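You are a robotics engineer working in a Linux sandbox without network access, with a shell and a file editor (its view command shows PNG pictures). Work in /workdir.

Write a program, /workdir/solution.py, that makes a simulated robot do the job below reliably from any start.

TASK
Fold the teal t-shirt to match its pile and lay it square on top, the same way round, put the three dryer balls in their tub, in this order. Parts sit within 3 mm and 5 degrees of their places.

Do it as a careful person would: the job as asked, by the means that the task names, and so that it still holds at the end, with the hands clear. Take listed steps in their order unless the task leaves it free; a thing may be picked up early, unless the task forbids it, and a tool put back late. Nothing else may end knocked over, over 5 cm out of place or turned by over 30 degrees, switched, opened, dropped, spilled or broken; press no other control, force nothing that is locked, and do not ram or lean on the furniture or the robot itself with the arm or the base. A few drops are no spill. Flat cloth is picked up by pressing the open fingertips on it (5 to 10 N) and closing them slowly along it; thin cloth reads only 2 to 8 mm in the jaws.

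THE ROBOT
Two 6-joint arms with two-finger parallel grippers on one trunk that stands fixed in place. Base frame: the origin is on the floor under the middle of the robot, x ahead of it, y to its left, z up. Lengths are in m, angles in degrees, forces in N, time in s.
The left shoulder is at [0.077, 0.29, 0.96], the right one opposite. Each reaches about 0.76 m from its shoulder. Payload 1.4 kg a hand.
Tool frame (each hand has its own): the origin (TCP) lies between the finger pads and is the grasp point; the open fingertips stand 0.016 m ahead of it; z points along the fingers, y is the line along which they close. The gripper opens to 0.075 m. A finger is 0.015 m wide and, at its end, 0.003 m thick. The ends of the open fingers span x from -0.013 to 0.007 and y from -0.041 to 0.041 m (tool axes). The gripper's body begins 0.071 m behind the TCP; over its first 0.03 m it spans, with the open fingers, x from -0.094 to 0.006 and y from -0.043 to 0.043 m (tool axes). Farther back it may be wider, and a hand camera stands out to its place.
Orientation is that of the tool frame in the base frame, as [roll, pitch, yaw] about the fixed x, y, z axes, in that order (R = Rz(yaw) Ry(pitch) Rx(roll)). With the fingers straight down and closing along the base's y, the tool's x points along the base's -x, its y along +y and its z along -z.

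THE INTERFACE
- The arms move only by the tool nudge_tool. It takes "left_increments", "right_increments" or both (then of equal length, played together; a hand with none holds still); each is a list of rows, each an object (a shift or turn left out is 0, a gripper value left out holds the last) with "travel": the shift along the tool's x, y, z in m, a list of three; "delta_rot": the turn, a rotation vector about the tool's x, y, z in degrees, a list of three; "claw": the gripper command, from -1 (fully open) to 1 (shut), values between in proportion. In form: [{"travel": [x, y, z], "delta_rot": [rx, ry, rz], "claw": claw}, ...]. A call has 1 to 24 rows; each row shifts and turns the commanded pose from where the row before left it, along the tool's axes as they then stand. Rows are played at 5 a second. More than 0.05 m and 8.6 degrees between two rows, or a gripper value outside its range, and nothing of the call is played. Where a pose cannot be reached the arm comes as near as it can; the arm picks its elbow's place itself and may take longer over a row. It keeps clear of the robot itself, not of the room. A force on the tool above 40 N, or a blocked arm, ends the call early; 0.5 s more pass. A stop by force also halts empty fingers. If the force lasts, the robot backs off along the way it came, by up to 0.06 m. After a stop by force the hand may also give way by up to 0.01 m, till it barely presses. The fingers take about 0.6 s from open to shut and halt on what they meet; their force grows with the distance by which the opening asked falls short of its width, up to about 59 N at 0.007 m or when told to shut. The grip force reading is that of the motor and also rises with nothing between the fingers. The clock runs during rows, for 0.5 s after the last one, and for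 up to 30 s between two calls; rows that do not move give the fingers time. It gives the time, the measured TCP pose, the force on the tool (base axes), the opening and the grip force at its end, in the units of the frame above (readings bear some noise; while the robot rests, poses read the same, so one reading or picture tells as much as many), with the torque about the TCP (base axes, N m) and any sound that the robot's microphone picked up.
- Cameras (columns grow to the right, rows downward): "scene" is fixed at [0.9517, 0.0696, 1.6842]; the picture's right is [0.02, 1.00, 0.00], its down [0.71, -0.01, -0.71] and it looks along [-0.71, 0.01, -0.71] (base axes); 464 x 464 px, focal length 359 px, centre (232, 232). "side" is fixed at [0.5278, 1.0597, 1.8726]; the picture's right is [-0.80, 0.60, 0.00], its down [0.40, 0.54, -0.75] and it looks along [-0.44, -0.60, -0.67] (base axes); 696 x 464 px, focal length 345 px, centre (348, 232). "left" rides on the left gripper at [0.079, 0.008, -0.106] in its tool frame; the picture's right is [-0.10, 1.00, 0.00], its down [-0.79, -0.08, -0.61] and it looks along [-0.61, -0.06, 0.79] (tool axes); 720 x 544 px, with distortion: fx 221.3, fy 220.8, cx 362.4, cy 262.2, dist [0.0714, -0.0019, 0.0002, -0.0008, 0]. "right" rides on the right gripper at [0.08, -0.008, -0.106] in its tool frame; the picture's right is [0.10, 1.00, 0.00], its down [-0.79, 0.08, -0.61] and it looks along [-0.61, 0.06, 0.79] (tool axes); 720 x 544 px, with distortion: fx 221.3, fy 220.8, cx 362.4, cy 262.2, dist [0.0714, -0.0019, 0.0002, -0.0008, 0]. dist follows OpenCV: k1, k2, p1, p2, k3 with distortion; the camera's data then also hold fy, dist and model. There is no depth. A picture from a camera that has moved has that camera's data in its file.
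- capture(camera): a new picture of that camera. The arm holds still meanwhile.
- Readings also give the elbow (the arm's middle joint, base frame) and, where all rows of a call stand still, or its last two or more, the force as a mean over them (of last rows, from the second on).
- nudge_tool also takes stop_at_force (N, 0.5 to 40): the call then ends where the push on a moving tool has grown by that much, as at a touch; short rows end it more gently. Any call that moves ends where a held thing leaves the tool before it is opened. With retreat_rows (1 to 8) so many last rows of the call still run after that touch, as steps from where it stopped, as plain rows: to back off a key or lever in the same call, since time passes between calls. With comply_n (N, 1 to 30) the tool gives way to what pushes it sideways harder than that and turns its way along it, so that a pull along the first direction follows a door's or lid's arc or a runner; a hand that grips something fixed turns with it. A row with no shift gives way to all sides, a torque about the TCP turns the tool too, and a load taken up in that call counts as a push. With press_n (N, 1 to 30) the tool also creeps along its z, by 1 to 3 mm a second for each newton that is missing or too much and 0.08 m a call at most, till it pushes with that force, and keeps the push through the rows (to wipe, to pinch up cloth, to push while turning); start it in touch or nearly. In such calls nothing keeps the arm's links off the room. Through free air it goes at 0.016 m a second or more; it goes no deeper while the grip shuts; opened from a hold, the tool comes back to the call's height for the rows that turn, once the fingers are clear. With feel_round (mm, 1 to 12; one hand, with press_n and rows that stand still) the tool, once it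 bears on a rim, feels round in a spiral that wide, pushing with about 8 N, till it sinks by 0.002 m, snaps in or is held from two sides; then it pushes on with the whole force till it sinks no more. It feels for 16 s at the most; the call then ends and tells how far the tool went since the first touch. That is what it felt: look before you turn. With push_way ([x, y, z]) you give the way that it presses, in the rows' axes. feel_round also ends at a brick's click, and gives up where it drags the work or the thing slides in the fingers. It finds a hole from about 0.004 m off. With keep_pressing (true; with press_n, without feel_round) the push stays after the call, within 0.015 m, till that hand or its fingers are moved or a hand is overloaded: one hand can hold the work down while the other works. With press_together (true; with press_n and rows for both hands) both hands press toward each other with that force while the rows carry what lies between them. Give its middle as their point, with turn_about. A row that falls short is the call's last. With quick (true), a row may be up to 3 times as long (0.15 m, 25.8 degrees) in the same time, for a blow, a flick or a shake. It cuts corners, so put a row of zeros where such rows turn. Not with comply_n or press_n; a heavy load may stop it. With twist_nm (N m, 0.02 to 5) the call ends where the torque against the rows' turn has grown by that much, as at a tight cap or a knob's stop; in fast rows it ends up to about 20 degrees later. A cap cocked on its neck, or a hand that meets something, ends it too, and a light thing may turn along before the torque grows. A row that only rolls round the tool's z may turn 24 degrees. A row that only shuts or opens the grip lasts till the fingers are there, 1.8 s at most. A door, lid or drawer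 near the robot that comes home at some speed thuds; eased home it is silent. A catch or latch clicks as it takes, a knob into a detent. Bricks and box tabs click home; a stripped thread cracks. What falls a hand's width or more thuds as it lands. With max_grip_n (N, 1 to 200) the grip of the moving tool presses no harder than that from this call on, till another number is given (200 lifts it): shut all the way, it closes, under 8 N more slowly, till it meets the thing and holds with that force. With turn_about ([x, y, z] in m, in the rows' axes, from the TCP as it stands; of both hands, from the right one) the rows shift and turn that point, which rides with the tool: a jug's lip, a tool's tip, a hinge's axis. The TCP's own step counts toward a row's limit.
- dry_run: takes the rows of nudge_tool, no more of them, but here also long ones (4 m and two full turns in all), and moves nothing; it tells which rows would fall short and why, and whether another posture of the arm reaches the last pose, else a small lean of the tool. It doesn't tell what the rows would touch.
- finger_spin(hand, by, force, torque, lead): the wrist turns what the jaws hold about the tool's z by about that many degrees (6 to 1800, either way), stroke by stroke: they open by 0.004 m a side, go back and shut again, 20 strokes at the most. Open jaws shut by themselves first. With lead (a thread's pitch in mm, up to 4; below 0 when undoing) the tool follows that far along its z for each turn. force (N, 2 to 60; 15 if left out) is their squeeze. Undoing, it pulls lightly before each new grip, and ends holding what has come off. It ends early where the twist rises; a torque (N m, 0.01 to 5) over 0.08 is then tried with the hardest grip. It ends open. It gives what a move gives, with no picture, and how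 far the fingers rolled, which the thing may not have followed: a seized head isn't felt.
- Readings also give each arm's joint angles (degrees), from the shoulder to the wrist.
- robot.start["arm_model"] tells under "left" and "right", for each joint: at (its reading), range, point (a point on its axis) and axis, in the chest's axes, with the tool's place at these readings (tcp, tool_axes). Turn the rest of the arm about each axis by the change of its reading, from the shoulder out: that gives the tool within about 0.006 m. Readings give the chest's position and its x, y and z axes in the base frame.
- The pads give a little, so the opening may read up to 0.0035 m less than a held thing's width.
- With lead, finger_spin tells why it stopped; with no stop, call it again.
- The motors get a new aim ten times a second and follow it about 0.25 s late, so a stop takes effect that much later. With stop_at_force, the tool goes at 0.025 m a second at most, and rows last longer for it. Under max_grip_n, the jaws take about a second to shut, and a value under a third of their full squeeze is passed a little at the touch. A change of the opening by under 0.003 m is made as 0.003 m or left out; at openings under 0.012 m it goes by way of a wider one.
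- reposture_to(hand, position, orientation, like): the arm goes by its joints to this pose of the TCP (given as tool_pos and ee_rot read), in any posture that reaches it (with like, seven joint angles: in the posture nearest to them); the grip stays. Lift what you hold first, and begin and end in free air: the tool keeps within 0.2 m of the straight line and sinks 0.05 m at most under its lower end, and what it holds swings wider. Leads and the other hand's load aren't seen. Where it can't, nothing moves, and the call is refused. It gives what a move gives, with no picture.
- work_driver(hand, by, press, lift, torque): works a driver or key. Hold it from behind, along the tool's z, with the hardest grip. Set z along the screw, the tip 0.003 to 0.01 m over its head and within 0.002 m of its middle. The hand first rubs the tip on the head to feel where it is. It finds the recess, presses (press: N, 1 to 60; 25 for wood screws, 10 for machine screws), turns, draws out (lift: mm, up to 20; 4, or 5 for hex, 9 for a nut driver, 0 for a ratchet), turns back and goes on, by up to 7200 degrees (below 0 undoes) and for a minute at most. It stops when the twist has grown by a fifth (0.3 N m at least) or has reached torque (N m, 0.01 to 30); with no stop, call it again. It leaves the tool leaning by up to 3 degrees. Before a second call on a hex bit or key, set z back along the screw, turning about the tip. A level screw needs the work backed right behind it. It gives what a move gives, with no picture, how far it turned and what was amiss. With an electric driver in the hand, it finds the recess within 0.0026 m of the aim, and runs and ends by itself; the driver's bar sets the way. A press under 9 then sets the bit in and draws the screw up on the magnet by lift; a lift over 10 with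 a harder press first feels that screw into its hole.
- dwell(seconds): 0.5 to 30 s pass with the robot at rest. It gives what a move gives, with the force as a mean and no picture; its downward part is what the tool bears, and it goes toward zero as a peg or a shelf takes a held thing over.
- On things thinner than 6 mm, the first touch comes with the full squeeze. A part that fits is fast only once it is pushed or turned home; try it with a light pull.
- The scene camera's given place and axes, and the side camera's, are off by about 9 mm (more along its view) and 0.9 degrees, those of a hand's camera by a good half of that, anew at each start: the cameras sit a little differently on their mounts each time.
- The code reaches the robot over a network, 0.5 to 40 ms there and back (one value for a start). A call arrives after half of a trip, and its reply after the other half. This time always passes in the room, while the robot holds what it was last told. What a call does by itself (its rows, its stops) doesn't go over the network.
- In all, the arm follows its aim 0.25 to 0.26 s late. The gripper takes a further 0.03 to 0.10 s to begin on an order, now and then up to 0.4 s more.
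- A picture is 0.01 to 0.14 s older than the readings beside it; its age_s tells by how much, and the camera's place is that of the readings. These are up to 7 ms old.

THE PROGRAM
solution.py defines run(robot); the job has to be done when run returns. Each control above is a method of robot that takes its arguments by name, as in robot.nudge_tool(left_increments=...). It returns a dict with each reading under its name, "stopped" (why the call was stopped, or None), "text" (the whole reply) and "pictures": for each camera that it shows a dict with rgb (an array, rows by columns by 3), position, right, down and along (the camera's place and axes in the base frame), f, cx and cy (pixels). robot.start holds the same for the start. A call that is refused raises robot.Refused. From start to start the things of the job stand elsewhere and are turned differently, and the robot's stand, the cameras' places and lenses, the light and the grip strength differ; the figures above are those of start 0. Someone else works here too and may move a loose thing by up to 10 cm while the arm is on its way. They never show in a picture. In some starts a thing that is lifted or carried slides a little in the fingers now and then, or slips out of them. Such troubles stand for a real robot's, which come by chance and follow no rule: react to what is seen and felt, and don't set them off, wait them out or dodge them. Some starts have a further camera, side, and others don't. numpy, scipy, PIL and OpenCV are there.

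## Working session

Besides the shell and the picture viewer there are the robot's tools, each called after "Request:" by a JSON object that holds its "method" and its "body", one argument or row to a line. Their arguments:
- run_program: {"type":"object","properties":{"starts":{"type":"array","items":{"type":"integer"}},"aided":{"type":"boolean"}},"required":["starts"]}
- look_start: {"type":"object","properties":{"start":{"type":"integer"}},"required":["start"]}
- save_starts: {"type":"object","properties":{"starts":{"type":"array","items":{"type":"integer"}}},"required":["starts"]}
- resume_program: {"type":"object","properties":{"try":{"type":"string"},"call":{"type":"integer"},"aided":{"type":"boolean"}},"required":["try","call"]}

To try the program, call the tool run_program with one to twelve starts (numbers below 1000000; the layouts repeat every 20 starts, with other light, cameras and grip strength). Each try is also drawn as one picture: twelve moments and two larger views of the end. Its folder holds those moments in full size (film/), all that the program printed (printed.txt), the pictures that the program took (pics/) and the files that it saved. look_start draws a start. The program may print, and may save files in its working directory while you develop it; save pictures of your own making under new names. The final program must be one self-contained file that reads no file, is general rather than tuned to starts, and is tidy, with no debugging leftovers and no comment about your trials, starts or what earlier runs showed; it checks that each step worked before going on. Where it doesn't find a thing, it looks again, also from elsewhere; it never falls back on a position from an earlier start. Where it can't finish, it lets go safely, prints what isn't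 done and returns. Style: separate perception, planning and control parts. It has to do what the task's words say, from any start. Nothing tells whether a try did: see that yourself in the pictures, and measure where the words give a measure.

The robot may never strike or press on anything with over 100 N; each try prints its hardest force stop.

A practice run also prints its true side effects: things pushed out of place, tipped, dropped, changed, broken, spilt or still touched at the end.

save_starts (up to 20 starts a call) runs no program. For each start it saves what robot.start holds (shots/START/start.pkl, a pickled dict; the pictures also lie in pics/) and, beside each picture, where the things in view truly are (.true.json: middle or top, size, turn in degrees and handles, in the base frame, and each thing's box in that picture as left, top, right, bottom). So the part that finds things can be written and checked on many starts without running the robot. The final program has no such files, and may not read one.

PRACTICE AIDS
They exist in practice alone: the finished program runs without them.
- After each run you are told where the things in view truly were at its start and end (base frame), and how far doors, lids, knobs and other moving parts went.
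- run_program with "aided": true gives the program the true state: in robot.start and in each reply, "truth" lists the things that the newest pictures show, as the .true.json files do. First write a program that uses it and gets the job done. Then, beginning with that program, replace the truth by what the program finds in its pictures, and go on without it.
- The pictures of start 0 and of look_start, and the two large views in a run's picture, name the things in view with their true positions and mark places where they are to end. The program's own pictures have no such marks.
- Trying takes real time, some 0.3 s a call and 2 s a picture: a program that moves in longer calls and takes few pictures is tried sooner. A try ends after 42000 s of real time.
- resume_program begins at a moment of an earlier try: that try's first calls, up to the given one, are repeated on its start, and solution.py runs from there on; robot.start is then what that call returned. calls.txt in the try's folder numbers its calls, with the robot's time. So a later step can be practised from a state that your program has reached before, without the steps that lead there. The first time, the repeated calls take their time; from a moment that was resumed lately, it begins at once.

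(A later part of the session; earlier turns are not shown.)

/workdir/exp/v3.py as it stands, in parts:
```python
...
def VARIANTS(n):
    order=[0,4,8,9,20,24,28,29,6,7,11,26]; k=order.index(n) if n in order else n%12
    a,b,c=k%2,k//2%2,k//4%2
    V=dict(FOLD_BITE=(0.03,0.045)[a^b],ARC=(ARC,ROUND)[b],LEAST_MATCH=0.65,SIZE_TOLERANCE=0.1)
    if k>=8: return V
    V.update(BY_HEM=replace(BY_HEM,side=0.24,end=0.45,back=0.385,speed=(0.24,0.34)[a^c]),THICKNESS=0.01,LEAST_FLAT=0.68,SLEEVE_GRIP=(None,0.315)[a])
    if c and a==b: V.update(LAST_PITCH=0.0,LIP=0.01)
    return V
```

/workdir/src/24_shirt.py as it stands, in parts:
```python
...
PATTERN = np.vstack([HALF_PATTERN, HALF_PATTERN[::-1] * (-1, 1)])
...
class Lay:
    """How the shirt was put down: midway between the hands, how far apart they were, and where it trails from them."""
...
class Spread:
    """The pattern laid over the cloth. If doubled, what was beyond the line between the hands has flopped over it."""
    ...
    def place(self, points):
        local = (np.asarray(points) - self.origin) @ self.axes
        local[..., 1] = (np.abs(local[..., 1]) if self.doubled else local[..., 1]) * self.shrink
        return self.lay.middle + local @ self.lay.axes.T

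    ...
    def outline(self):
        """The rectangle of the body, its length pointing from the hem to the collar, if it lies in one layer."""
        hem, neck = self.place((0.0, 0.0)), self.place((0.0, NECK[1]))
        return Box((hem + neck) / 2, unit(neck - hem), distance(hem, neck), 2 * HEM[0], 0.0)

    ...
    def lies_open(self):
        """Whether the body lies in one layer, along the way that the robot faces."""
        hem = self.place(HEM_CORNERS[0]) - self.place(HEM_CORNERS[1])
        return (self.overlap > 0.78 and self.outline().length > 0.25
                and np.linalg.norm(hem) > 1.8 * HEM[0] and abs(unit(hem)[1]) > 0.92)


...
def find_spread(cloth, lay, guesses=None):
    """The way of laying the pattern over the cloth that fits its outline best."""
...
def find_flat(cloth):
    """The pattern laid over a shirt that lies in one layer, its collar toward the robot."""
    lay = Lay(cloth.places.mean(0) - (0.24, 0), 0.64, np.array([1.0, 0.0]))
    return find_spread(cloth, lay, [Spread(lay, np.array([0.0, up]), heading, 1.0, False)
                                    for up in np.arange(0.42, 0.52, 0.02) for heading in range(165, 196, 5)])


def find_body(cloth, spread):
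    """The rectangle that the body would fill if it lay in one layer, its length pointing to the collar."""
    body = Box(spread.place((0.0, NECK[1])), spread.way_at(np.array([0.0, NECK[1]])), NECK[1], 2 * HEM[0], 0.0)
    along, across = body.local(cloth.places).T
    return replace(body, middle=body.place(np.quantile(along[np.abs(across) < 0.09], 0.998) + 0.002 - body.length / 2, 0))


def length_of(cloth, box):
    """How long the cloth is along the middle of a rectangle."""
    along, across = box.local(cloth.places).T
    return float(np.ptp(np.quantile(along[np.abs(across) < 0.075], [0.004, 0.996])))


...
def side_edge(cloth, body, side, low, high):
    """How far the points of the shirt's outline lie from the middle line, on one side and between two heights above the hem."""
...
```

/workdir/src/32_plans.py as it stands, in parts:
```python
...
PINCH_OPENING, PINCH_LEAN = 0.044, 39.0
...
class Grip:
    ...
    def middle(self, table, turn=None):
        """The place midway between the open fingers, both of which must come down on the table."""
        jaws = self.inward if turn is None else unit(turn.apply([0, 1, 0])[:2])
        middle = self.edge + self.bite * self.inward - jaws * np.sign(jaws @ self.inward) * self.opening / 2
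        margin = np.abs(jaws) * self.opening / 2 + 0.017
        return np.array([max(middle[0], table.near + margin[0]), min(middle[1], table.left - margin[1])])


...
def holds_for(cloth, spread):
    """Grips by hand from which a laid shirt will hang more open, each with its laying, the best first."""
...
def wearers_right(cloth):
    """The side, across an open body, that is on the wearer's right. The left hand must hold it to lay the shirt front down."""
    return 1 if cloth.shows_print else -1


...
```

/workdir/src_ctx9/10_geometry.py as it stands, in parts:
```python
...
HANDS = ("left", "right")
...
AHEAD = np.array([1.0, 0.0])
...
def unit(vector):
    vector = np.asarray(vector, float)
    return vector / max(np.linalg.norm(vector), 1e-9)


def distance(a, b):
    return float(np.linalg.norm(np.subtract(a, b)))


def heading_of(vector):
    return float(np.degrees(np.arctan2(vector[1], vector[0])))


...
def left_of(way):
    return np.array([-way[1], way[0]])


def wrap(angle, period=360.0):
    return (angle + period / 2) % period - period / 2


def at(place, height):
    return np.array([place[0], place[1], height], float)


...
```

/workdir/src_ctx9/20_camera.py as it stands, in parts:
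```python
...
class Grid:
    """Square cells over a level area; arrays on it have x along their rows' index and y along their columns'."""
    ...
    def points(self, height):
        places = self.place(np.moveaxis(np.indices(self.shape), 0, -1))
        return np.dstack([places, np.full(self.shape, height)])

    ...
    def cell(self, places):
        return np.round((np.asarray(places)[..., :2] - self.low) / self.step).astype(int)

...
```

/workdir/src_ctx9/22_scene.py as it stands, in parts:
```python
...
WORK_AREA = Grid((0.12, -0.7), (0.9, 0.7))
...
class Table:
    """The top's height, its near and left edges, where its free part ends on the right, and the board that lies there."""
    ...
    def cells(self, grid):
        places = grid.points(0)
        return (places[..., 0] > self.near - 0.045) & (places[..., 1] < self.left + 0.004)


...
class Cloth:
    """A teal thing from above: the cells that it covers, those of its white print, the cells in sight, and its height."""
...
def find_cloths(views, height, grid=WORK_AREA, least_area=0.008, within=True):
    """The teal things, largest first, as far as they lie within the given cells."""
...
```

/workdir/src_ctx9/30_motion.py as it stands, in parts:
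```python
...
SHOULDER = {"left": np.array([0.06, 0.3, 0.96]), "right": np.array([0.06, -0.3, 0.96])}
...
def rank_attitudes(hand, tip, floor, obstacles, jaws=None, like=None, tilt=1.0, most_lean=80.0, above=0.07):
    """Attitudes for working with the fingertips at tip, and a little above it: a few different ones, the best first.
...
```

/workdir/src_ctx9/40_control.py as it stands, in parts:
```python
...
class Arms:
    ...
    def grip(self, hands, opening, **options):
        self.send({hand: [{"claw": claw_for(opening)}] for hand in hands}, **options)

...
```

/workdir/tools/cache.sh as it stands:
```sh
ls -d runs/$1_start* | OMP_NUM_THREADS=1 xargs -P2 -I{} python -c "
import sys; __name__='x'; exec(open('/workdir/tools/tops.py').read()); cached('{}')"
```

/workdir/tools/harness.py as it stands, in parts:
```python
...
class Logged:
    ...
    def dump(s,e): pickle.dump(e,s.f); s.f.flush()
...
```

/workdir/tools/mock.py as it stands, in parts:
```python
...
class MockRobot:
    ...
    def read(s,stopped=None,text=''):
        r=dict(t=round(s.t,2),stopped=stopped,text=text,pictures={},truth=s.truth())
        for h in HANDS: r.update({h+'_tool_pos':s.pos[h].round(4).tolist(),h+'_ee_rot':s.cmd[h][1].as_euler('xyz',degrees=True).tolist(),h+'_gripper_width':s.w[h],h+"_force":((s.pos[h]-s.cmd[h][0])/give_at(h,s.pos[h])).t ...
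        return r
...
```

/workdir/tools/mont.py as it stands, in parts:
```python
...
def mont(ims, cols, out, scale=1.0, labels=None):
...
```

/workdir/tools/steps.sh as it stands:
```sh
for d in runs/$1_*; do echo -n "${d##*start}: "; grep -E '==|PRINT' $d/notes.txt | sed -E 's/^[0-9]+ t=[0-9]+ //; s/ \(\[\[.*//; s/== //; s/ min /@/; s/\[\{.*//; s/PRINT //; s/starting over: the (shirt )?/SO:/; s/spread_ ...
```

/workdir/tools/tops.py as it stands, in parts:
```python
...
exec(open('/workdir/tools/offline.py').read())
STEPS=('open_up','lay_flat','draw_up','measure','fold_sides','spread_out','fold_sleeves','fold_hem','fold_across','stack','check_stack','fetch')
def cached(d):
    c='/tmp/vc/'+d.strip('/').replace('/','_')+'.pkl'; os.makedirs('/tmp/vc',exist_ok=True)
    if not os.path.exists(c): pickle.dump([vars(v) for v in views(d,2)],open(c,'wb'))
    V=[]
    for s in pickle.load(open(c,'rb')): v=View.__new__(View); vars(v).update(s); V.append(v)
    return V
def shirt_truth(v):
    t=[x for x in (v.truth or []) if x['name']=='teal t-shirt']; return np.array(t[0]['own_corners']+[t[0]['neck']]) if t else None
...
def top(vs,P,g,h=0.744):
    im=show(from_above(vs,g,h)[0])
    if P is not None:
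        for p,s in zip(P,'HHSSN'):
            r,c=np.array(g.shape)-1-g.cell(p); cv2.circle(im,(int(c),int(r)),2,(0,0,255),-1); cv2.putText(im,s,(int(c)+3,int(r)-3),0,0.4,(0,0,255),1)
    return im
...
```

View /workdir/view/a.png

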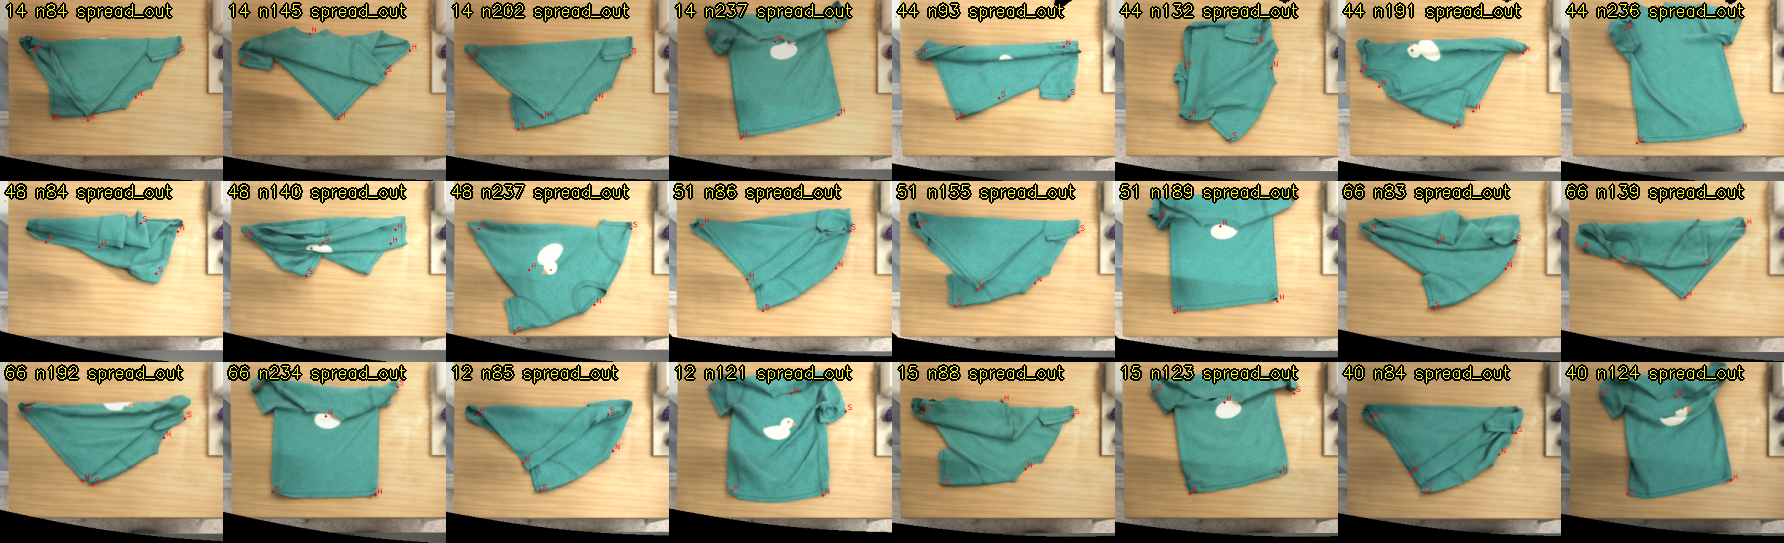

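```bash
cd /workdir; cat > /tmp/h1.py <<'E'
__name__='x'
exec(open('/workdir/tools/tops.py').read())
import glob,re,ast
out=[]
for d in sorted(glob.glob('runs/013_*'))+sorted(glob.glob('runs/015_*'))+sorted(glob.glob('runs/010_*')):
    N=open(d+'/notes.txt').read().split('\n')
    tb=ast.literal_eval(re.search(r'\[0\.7.*?\]\]',N[1]).group(0)); table=Table(tb[0],tb[1],tb[2],tb[3],np.array(tb[4]))
    V=cached(d); W=[v for v in V if 'find' in v.stack and v.hand=='left' and 'spread_out' in v.stack]
    for a,b in zip(W[::2],W[1::2]):
        if b.n-a.n>3: continue
        H=[l for l in N if '  hung' in l and int(l.split()[0])<a.n+1]
        if not H: continue
        m=re.search(r'hung (\[[^\]]*\]) \[([0-9.]+)',H[-1]); L=ast.literal_eval(m.group(1)); span=float(m.group(2))
        lay=Lay(np.array([table.near+L[3],table.right+L[2]]),span,-AHEAD)
        c=find_cloths([a,b],table.height+0.004,within=table.cells(WORK_AREA)&(WORK_AREA.points(0)[...,1]>-0.22))[0]
        sp=find_spread(c,lay); im=top([a,b],shirt_truth(b),Grid((0.14,-0.12),(0.74,0.62),0.002))
        out.append((d[5:].replace('start',''),a.n,L,vars(lay),dict(mask=np.packbits(c.mask),printed=np.packbits(c.printed),seen=np.packbits(c.seen),h=c.height),{k:v for k,v in vars(sp).items() if k!='lay'},shirt_truth(b),im,vars(table)))
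pickle.dump(out,open('/tmp/spreads.pkl','wb')); print(len(out))
E
time OMP_NUM_THREADS=1 python /tmp/h1.py
```

```text
139
real	1m3.508s
user	1m1.766s
sys	0m1.956s
```

```bash
cd /workdir; cat > /tmp/h2.py <<'E'
__name__='x'
exec(open('/workdir/tools/tops.py').read())
import inspect,re
def load():
    for name,n,L,lay,c,sp,P,im,tb in pickle.load(open('/tmp/spreads.pkl','rb')):
        un=lambda k:np.unpackbits(c[k])[:WORK_AREA.shape[0]*WORK_AREA.shape[1]].reshape(WORK_AREA.shape).astype(bool)
        yield name,n,L,Cloth(WORK_AREA,un('mask'),un('printed'),un('seen'),c['h']),Spread(Lay(**lay),**sp),P,im.copy(),Table(**tb)
g=Grid((0.14,-0.12),(0.74,0.62),0.002)
def px(p): r,c=np.array(g.shape)-1-g.cell(p); return int(c),int(r)
def easy(h,grip,t):
    m=grip.middle(t); return bool(rank_attitudes(h,at(m,t.height),t.height,[],heading_of(grip.inward),None,most_lean=PINCH_LEAN))
def first(c,sp,t):
    for grips,l in holds_for(c,sp):
        if all(easy(h,grips[h][0],t) for h in HANDS): return grips,l
if len(sys.argv)>1:
  ims=[];T=[]
  for name,n,L,c,sp,P,im,t in load():
    if first(c,sp,t) or (sp.lies_open() and wearers_right(c)*left_of(sp.outline().way)[1]<0): continue
    ov=sp.overlap; sp.overlap=max(ov,0.73); f=first(c,sp,t)
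    cv2.polylines(im,[np.array([px(p) for p in sp.place(np.vstack([np.linspace(a,b,8) for a,b in zip(PATTERN,np.roll(PATTERN,-1,0))]))])],True,(255,255,255),1)
    if f:
        for h in HANDS: cv2.circle(im,px(f[0][h][0].edge),6,(0,255,255),2)
    ims.append(im); T.append(f'{name} {n} {ov:.2f}')
  print(len(ims)); mont(ims,8,'view/a.png',0.63,T)
E
python /tmp/h2.py 1
```

```text
21
```

View /workdir/view/a.png

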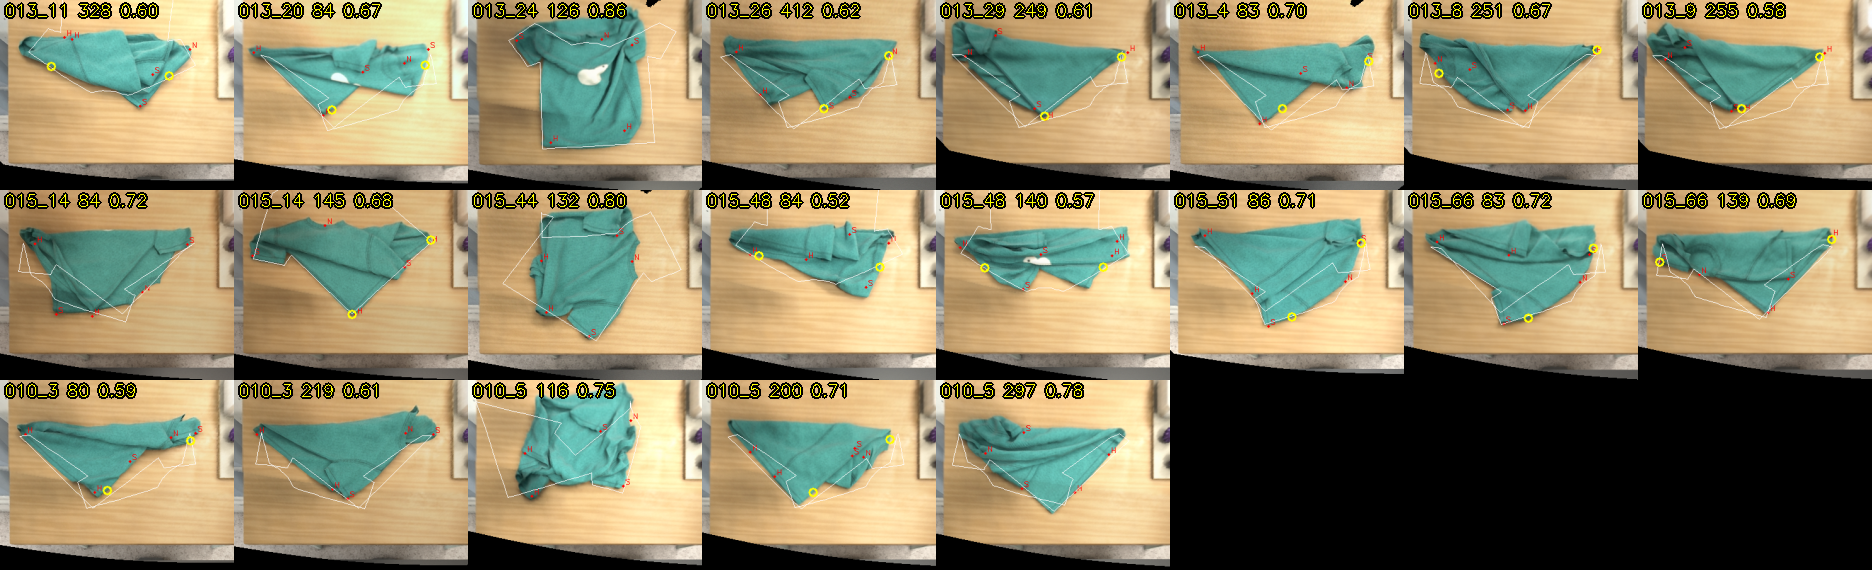

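```bash
cd /workdir; cat > /tmp/h3.py <<'E'
import sys; A=sys.argv; sys.argv=A[:1]
exec(open('/tmp/h2.py').read())
R={}
for name,n,L,c,sp,P,im,t in load():
    rim=c.rim; far=[rim[np.abs(rim[:,1]-sp.lay.middle[1]-y)<0.01][:,0].max(initial=0) for y in np.arange(-0.1,0.11,0.02)]
    R.setdefault(L[3],[]).append(np.median(far)-sp.lay.middle[0])
for k,v in R.items(): print(k,len(v),np.round(np.quantile(v,[.05,.25,.5,.75,.95]),3))
import glob
rows=[]
for d in glob.glob('runs/015_*')+glob.glob('runs/013_*'):
    E=[]; f=open(d+'/log.pkl','rb')
    while True:
        try: E.append(pickle.load(f))
        except Exception: break
    for i,e in enumerate(E):
        if e['name']=='nudge_tool' and 'press' in e['stack'] and not(E[i-1]['name']=='nudge_tool' and 'press' in E[i-1]['stack']):
            j=i
            while j+1<len(E) and 'press' in E[j+1]['stack']: j+=1
            if j+1>=len(E): continue
            for h in HANDS:
                if h+'_increments' not in e['args']: continue
                b=E[i-1]; 
                if h+'_tool_pos' not in b: continue
                p0=np.array(b[h+'_tool_pos']); Rr=Rotation.from_euler('xyz',b[h+'_ee_rot'],degrees=True); p=p0.copy(); Rc=Rr
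                for k in range(i,j+1):
                    for r in E[k]['args'].get(h+'_increments',[]): p=p+Rc.apply(r['travel']); Rc=Rc*Rotation.from_rotvec(r['delta_rot'],degrees=True)
                o=unit(p[:2]-SHOULDER[h][:2]); q=np.array(E[j][h+'_tool_pos']); q2=np.array(E[j+1][h+'_tool_pos'])
                dr=(Rotation.from_euler('xyz',E[j][h+'_ee_rot'],degrees=True)*Rc.inv()).as_rotvec(degrees=True)@np.r_[-left_of(o),0]
                rows.append((distance(p[:2],SHOULDER[h][:2]),q[2]-p[2],(q-p)[:2]@o,(q-p)[:2]@left_of(o),(q2-q)[:2]@o,dr,E[j][h+'_force'][2]-b[h+'_force'][2],E[j+1]['t']-E[j]['t'],j-i))
rows=np.array(rows)
print('r n depth slide sd ratio side during_close dlean force closetime extra')
for a in np.arange(0.15,0.66,0.05):
    m=rows[(rows[:,0]>=a)&(rows[:,0]<a+0.05)]
    if len(m): print('%.2f'%(a+.025),len(m),np.round([np.median(m[:,1]),np.median(m[:,2]),m[:,2].std(),np.median(m[:,2]/m[:,1]),m[:,3].std(),np.median(m[:,4])],4),np.round([np.median(m[:,5]),np.median(m[:,6]),np.median(m[:,7]),m[:,8].mean()],1))
E
python /tmp/h3.py
```

```text
0.355 76 [0.006 0.017 0.026 0.035 0.047]
0.455 49 [-0.001  0.015  0.021  0.027  0.044]
0.45 12 [0.019 0.026 0.028 0.032 0.046]
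0.44 2 [0.022 0.023 0.023 0.024 0.024]
r n depth slide sd ratio side during_close dlean force closetime extraTraceback (most recent call last):
  File "/tmp/h3.py", line 33, in <module>
    m=rows[(rows[:,0]>=a)&(rows[:,0]<a+0.05)]
            ~~~~^^^^^
IndexError: too many indices for array: array is 1-dimensional, but 2 were indexed
```

```bash
cd /workdir; python - <<'E'
import pickle
f=open('runs/015_start47/log.pkl','rb'); E=[]
while True:
    try: E.append(pickle.load(f))
    except Exception: break
for e in E[216:232]: print(e['n'],e['name'],e['stack'],round(e.get('t',0),1),round(e['real']),[ (k,len(v)) for k,v in e['args'].items() if 'incr' in k],e.get('left_tool_pos'),e.get('left_gripper_width'))
E
```

```text
216 dwell ['run', 'new', 'fold_hem', 'new', 'pinch', 'look', 'shoot', 'settle'] 184.4 3 [] [0.6272, 0.1067, 0.8326] 0.044
217 capture ['run', 'run', 'new', 'fold_hem', 'new', 'pinch', 'look', 'shoot'] 0 2 [] None None
218 nudge_tool ['fold_hem', 'new', 'pinch', 'new', 'press', 'move', 'send', 'call'] 186.4 75 [('left_increments', 7)] [0.6461, 0.1018, 0.7595] 0.044
219 nudge_tool ['run', 'new', 'fold_hem', 'new', 'pinch', 'grip', 'send', 'call'] 187.5 94 [('left_increments', 1)] [0.6506, 0.1032, 0.7598] 0.0032
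220 dry_run ['run', 'run', 'run', 'new', 'fold_hem', 'new', 'carry', 'can_go'] 0 2 [('left_increments', 5)] None None
221 nudge_tool ['run', 'new', 'fold_hem', 'new', 'carry', 'move', 'send', 'call'] 189.9 184 [('left_increments', 9)] [0.6562, 0.1957, 0.7753] 0.0031
222 capture ['run', 'run', 'run', 'new', 'fold_hem', 'new', '<lambda>', 'shots'] 0 2 [] None None
223 capture ['run', 'run', 'run', 'new', 'fold_hem', 'new', '<lambda>', 'shots'] 0 4 [] None None
224 nudge_tool ['run', 'new', 'fold_hem', 'new', 'let_go', 'grip', 'send', 'call'] 191.3 73 [('left_increments', 1)] [0.6557, 0.1959, 0.7753] 0.0301
225 nudge_tool ['run', 'new', 'fold_hem', 'new', 'let_go', 'move', 'send', 'call'] 192.2 45 [('left_increments', 2)] [0.6367, 0.1985, 0.8095] 0.0301
226 nudge_tool ['new', 'fold_hem', 'new', 'let_go', 'rise', 'move', 'send', 'call'] 193.6 44 [('left_increments', 3)] [0.6388, 0.1996, 0.9438] 0.0301
227 nudge_tool ['follow_body', 'look_at_shirt', 'find', 'go', 'swing_to', 'move', 'send', 'call'] 195.1 6 [('left_increments', 2)] [0.4252, 0.2294, 1.076] 0.0746
228 dwell ['fold_hem', 'new', 'follow_body', 'look_at_shirt', 'find', 'look', 'shoot', 'settle'] 196.1 4 [] [0.4252, 0.2294, 1.076] 0.0746
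229 capture ['new', 'fold_hem', 'new', 'follow_body', 'look_at_shirt', 'find', 'look', 'shoot'] 0 3 [] None None
230 nudge_tool ['follow_body', 'look_at_shirt', 'find', 'go', 'swing_to', 'move', 'send', 'call'] 197.1 4 [('left_increments', 2)] [0.2552, 0.2289, 1.0552] 0.0746
231 dwell ['fold_hem', 'new', 'follow_body', 'look_at_shirt', 'find', 'look', 'shoot', 'settle'] 198.1 4 [] [0.2552, 0.2293, 1.055] 0.0746
```

```bash
cd /workdir; sed -i "s/b=E\[i-1\]; /b=[x for x in E[:i] if 'left_tool_pos' in x][-1]/" /tmp/h3.py; python /tmp/h3.py | tail -11
```

```text
r n depth slide sd ratio side during_close dlean force closetime extra
0.17 2 [ 0.005 -0.     0.001 -0.067  0.001  0.009] [-0.1  7.2  1.1  1. ]
0.23 34 [ 0.005 -0.     0.001 -0.004  0.001  0.008] [-0.   8.1  1.3  0.7]
0.28 66 [0.007 0.001 0.001 0.093 0.002 0.005] [0.1 7.9 1.2 0.6]
0.33 24 [ 0.01   0.001  0.002  0.084  0.002 -0.   ] [0.  7.8 1.2 0.4]
0.38 43 [0.015 0.001 0.002 0.072 0.003 0.   ] [0.  8.9 1.1 0.1]
0.43 42 [0.017 0.001 0.002 0.059 0.002 0.002] [0.2 8.4 1.1 0.1]
0.48 60 [0.024 0.004 0.003 0.165 0.002 0.01 ] [0.7 9.1 1.2 0.5]
0.53 28 [0.033 0.006 0.005 0.238 0.002 0.006] [1.6 9.  1.1 0.5]
0.58 44 [0.032 0.016 0.005 0.506 0.002 0.005] [4.  7.4 1.1 0.5]
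0.63 60 [0.038 0.016 0.008 0.465 0.002 0.003] [4.1 8.5 1.1 0.4]
```

```bash
cd /workdir; cat > /tmp/t1.py <<'E'
import pickle,sys,collections
for d in sys.argv[1:]:
    f=open(d+'/log.pkl','rb'); E=[]
    while True:
        try: E.append(pickle.load(f))
        except Exception: break
    T=collections.defaultdict(lambda:[0,0,0]); t=0
    for e in E[1:]:
        s=[x for x in e['stack'] if x in('press','pinch','carry','let_go','hang','lay_out','trail_out','find','approach','look','shots','can_go','go','rise')]
        k='/'.join(s[:2])+':'+e['name'][:4]; T[k][0]+=e['real']; T[k][1]+=1
        if 't' in e and e['t']: T[k][2]+=e['t']-t; t=e['t']
    print(d,'; '.join(f'{k} {v[0]/60:.1f}min n{v[1]} {v[2]:.0f}s' for k,v in sorted(T.items(),key=lambda kv:-kv[1][0])[:14]))
E
python /tmp/t1.py runs/015_start47 runs/010_start7; sed -n '/== stack/,$p' runs/015_start49/notes.txt | tail -3 | cut -c1-400; ls runs/015_start49/film runs/015_start47/pics | tail -22 | tr '\n' ' '
```

```text
runs/015_start47 pinch/press:nudg 20.9min n22 32s; pinch:nudg 19.3min n13 19s; carry:nudg 18.6min n9 22s; lay_out/hang:nudg 12.4min n14 16s; lay_out/carry:nudg 11.5min n6 17s; let_go:nudg 10.5min n11 14s; trail_out/carry:nudg 7.5min n3 11s; lay_out/let_go:nudg 5.2min n8 10s; look:dwel 3.7min n5 5s; pinch/approach:nudg 2.8min n17 35s; pinch/look:dwel 2.6min n13 13s; find/go:nudg 2.2min n30 36s; go:nudg 1.7min n2 2s; let_go/rise:nudg 1.4min n7 8s
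runs/010_start7 carry:nudg 23.7min n9 32s; pinch/press:nudg 11.5min n13 21s; pinch:nudg 11.3min n9 15s; trail_out/carry:nudg 6.6min n3 11s; hang/carry:nudg 5.2min n5 6s; let_go:nudg 4.7min n7 8s; let_go/rise:nudg 3.6min n7 8s; find/go:nudg 3.1min n34 41s; lay_out/hang:nudg 3.0min n6 6s; lay_out/carry:nudg 2.9min n2 6s; :nudg 2.6min n31 46s; look:dwel 2.0min n6 6s; pinch/approach:nudg 2.0min n13 25s; find/look:dwel 1.7min n28 29s
299 t=248   held {'left': [0.372, 0.415], 'right': [0.355, 0.293]} [(0.0057, 12, -90), (0.0082, 44, 76)] ([[526, 352, 751], [489, 341, 750], [442, 320, 752], [415, 330, 763], [436, 346, 796]], 0.808)
303 t=251   carried [[[0.462, 0.406, 0.892], [0.434, 0.281, 0.892]], [[0.424, 0.411, 1.04], [0.396, 0.286, 1.04]]] at [[0.421, 0.412, 1.034], [0.396, 0.286, 1.029]] [0.0055, 0.008] ([[434, 384, 844], [408, 379, 872], [410, 350, 902], [401, 339, 964], [481, 390, 872]], 1.09)
305 t=256 LATE
345_left.json 345_left.png 348_left.json 348_left.png 354_left.json 354_left.png 355_right.json 355_right.png  runs/015_start49/film: 00_0s.png 01_25s.png 02_47s.png 03_65s.png 04_81s.png 05_94s.png 06_117s.png 07_147s.png 08_170s.png 09_203s.png 10_224s.png 11_256s.png 
```

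```bash
cd /workdir; cat > /tmp/m1.py <<'E'
__name__='x'
exec(open('/workdir/tools/tops.py').read())
import glob
ims=[];T=[]
for d in sorted(glob.glob('runs/010_*'))+sorted(glob.glob('runs/013_*'))+sorted(glob.glob('runs/015_*')):
    if 'back=0.385' in open(d+'/notes.txt').readline(): continue
    V=cached(d); W=[v for v in V if 'find' in v.stack and v.hand=='left' and 'measure' in v.stack]
    for a,b in zip(W[::2],W[1::2]):
        c=find_cloths([a,b],0.744,within=(WORK_AREA.points(0)[...,1]>-0.22)&(WORK_AREA.points(0)[...,1]<0.604)&(WORK_AREA.points(0)[...,0]>0.175))[0]
        f=find_flat(c); body=find_body(c,f)
        s=[side_edge(c,body,k,0.33,0.43).max(initial=0) for k in (-1,1)]
        w=sum(np.median(side_edge(c,body,k,0.06,0.22)) for k in (-1,1))
        print(d[5:].replace('start',''),'ov %.2f'%f.overlap,np.round(s,3),'w %.3f'%w,'L %.3f'%length_of(c,body),'neck %.3f y %.3f hd %.0f'%(*body.place(body.length/2,0),wrap(heading_of(body.way)-180)))
E
OMP_NUM_THREADS=1 python /tmp/m1.py
```

```text
010_0 ov 0.95 [0.256 0.262] w 0.342 L 0.450 neck 0.220 y 0.252 hd 0
010_1 ov 0.92 [0.227 0.219] w 0.341 L 0.463 neck 0.209 y 0.232 hd 2
010_2 ov 0.96 [0.265 0.261] w 0.343 L 0.442 neck 0.255 y 0.263 hd -1
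010_4 ov 0.93 [0.22  0.238] w 0.353 L 0.471 neck 0.208 y 0.222 hd 2
010_4 ov 0.92 [0.22  0.233] w 0.351 L 0.459 neck 0.219 y 0.203 hd 5
010_6 ov 0.92 [0.233 0.191] w 0.344 L 0.478 neck 0.218 y 0.205 hd 0
010_7 ov 0.86 [0.229 0.198] w 0.326 L 0.469 neck 0.215 y 0.177 hd 6
010_8 ov 0.96 [0.259 0.265] w 0.344 L 0.436 neck 0.250 y 0.255 hd 0
010_9 ov 0.90 [0.225 0.211] w 0.339 L 0.453 neck 0.228 y 0.259 hd 2
013_11 ov 0.94 [0.264 0.234] w 0.351 L 0.451 neck 0.228 y 0.259 hd -2
013_26 ov 0.82 [0.175 0.2  ] w 0.324 L 0.437 neck 0.240 y 0.280 hd -2
013_26 ov 0.93 [0.211 0.264] w 0.343 L 0.479 neck 0.228 y 0.264 hd -2
013_6 ov 0.94 [0.248 0.243] w 0.346 L 0.444 neck 0.239 y 0.260 hd -2
013_7 ov 0.94 [0.254 0.252] w 0.341 L 0.451 neck 0.227 y 0.254 hd 1
013_7 ov 0.91 [0.208 0.233] w 0.337 L 0.447 neck 0.233 y 0.245 hd 2
015_12 ov 0.84 [0.176 0.158] w 0.340 L 0.461 neck 0.191 y 0.284 hd -1
015_15 ov 0.94 [0.258 0.244] w 0.347 L 0.432 neck 0.234 y 0.280 hd -5
015_40 ov 0.92 [0.257 0.219] w 0.339 L 0.447 neck 0.204 y 0.291 hd -3
015_46 ov 0.84 [0.187 0.216] w 0.304 L 0.426 neck 0.246 y 0.253 hd 0
015_47 ov 0.96 [0.265 0.271] w 0.349 L 0.477 neck 0.207 y 0.243 hd 1
015_49 ov 0.90 [0.229 0.214] w 0.348 L 0.477 neck 0.210 y 0.312 hd -2
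015_51 ov 0.95 [0.265 0.231] w 0.350 L 0.458 neck 0.224 y 0.261 hd 0
015_67 ov 0.83 [0.177 0.187] w 0.326 L 0.436 neck 0.228 y 0.298 hd -3
```

```bash
cd /workdir; cat > /tmp/s1.py <<'E'
__name__='x'
exec(open('/workdir/tools/tops.py').read())
import glob,json
ims=[];T=[]
for n in (47,46,49,12):
    d=f'runs/015_start{n}'
    F=sorted(glob.glob(d+'/pics/*_scene.png'),key=lambda f:int(f.split('/')[-1].split('_')[0]))
    for f in F[-4:]:
        im=cv2.imread(f); h,w=im.shape[:2]; im=im[int(h*0.35):int(h*0.95),int(w*0.3):int(w*0.9)]; ims.append(cv2.resize(im,(400,400),interpolation=cv2.INTER_CUBIC)); T.append(f'{n} '+f.split('/')[-1][:3])
mont(ims,4,'view/a.png',0.8,T)
E
python /tmp/s1.py
```

```text
(no output)
```

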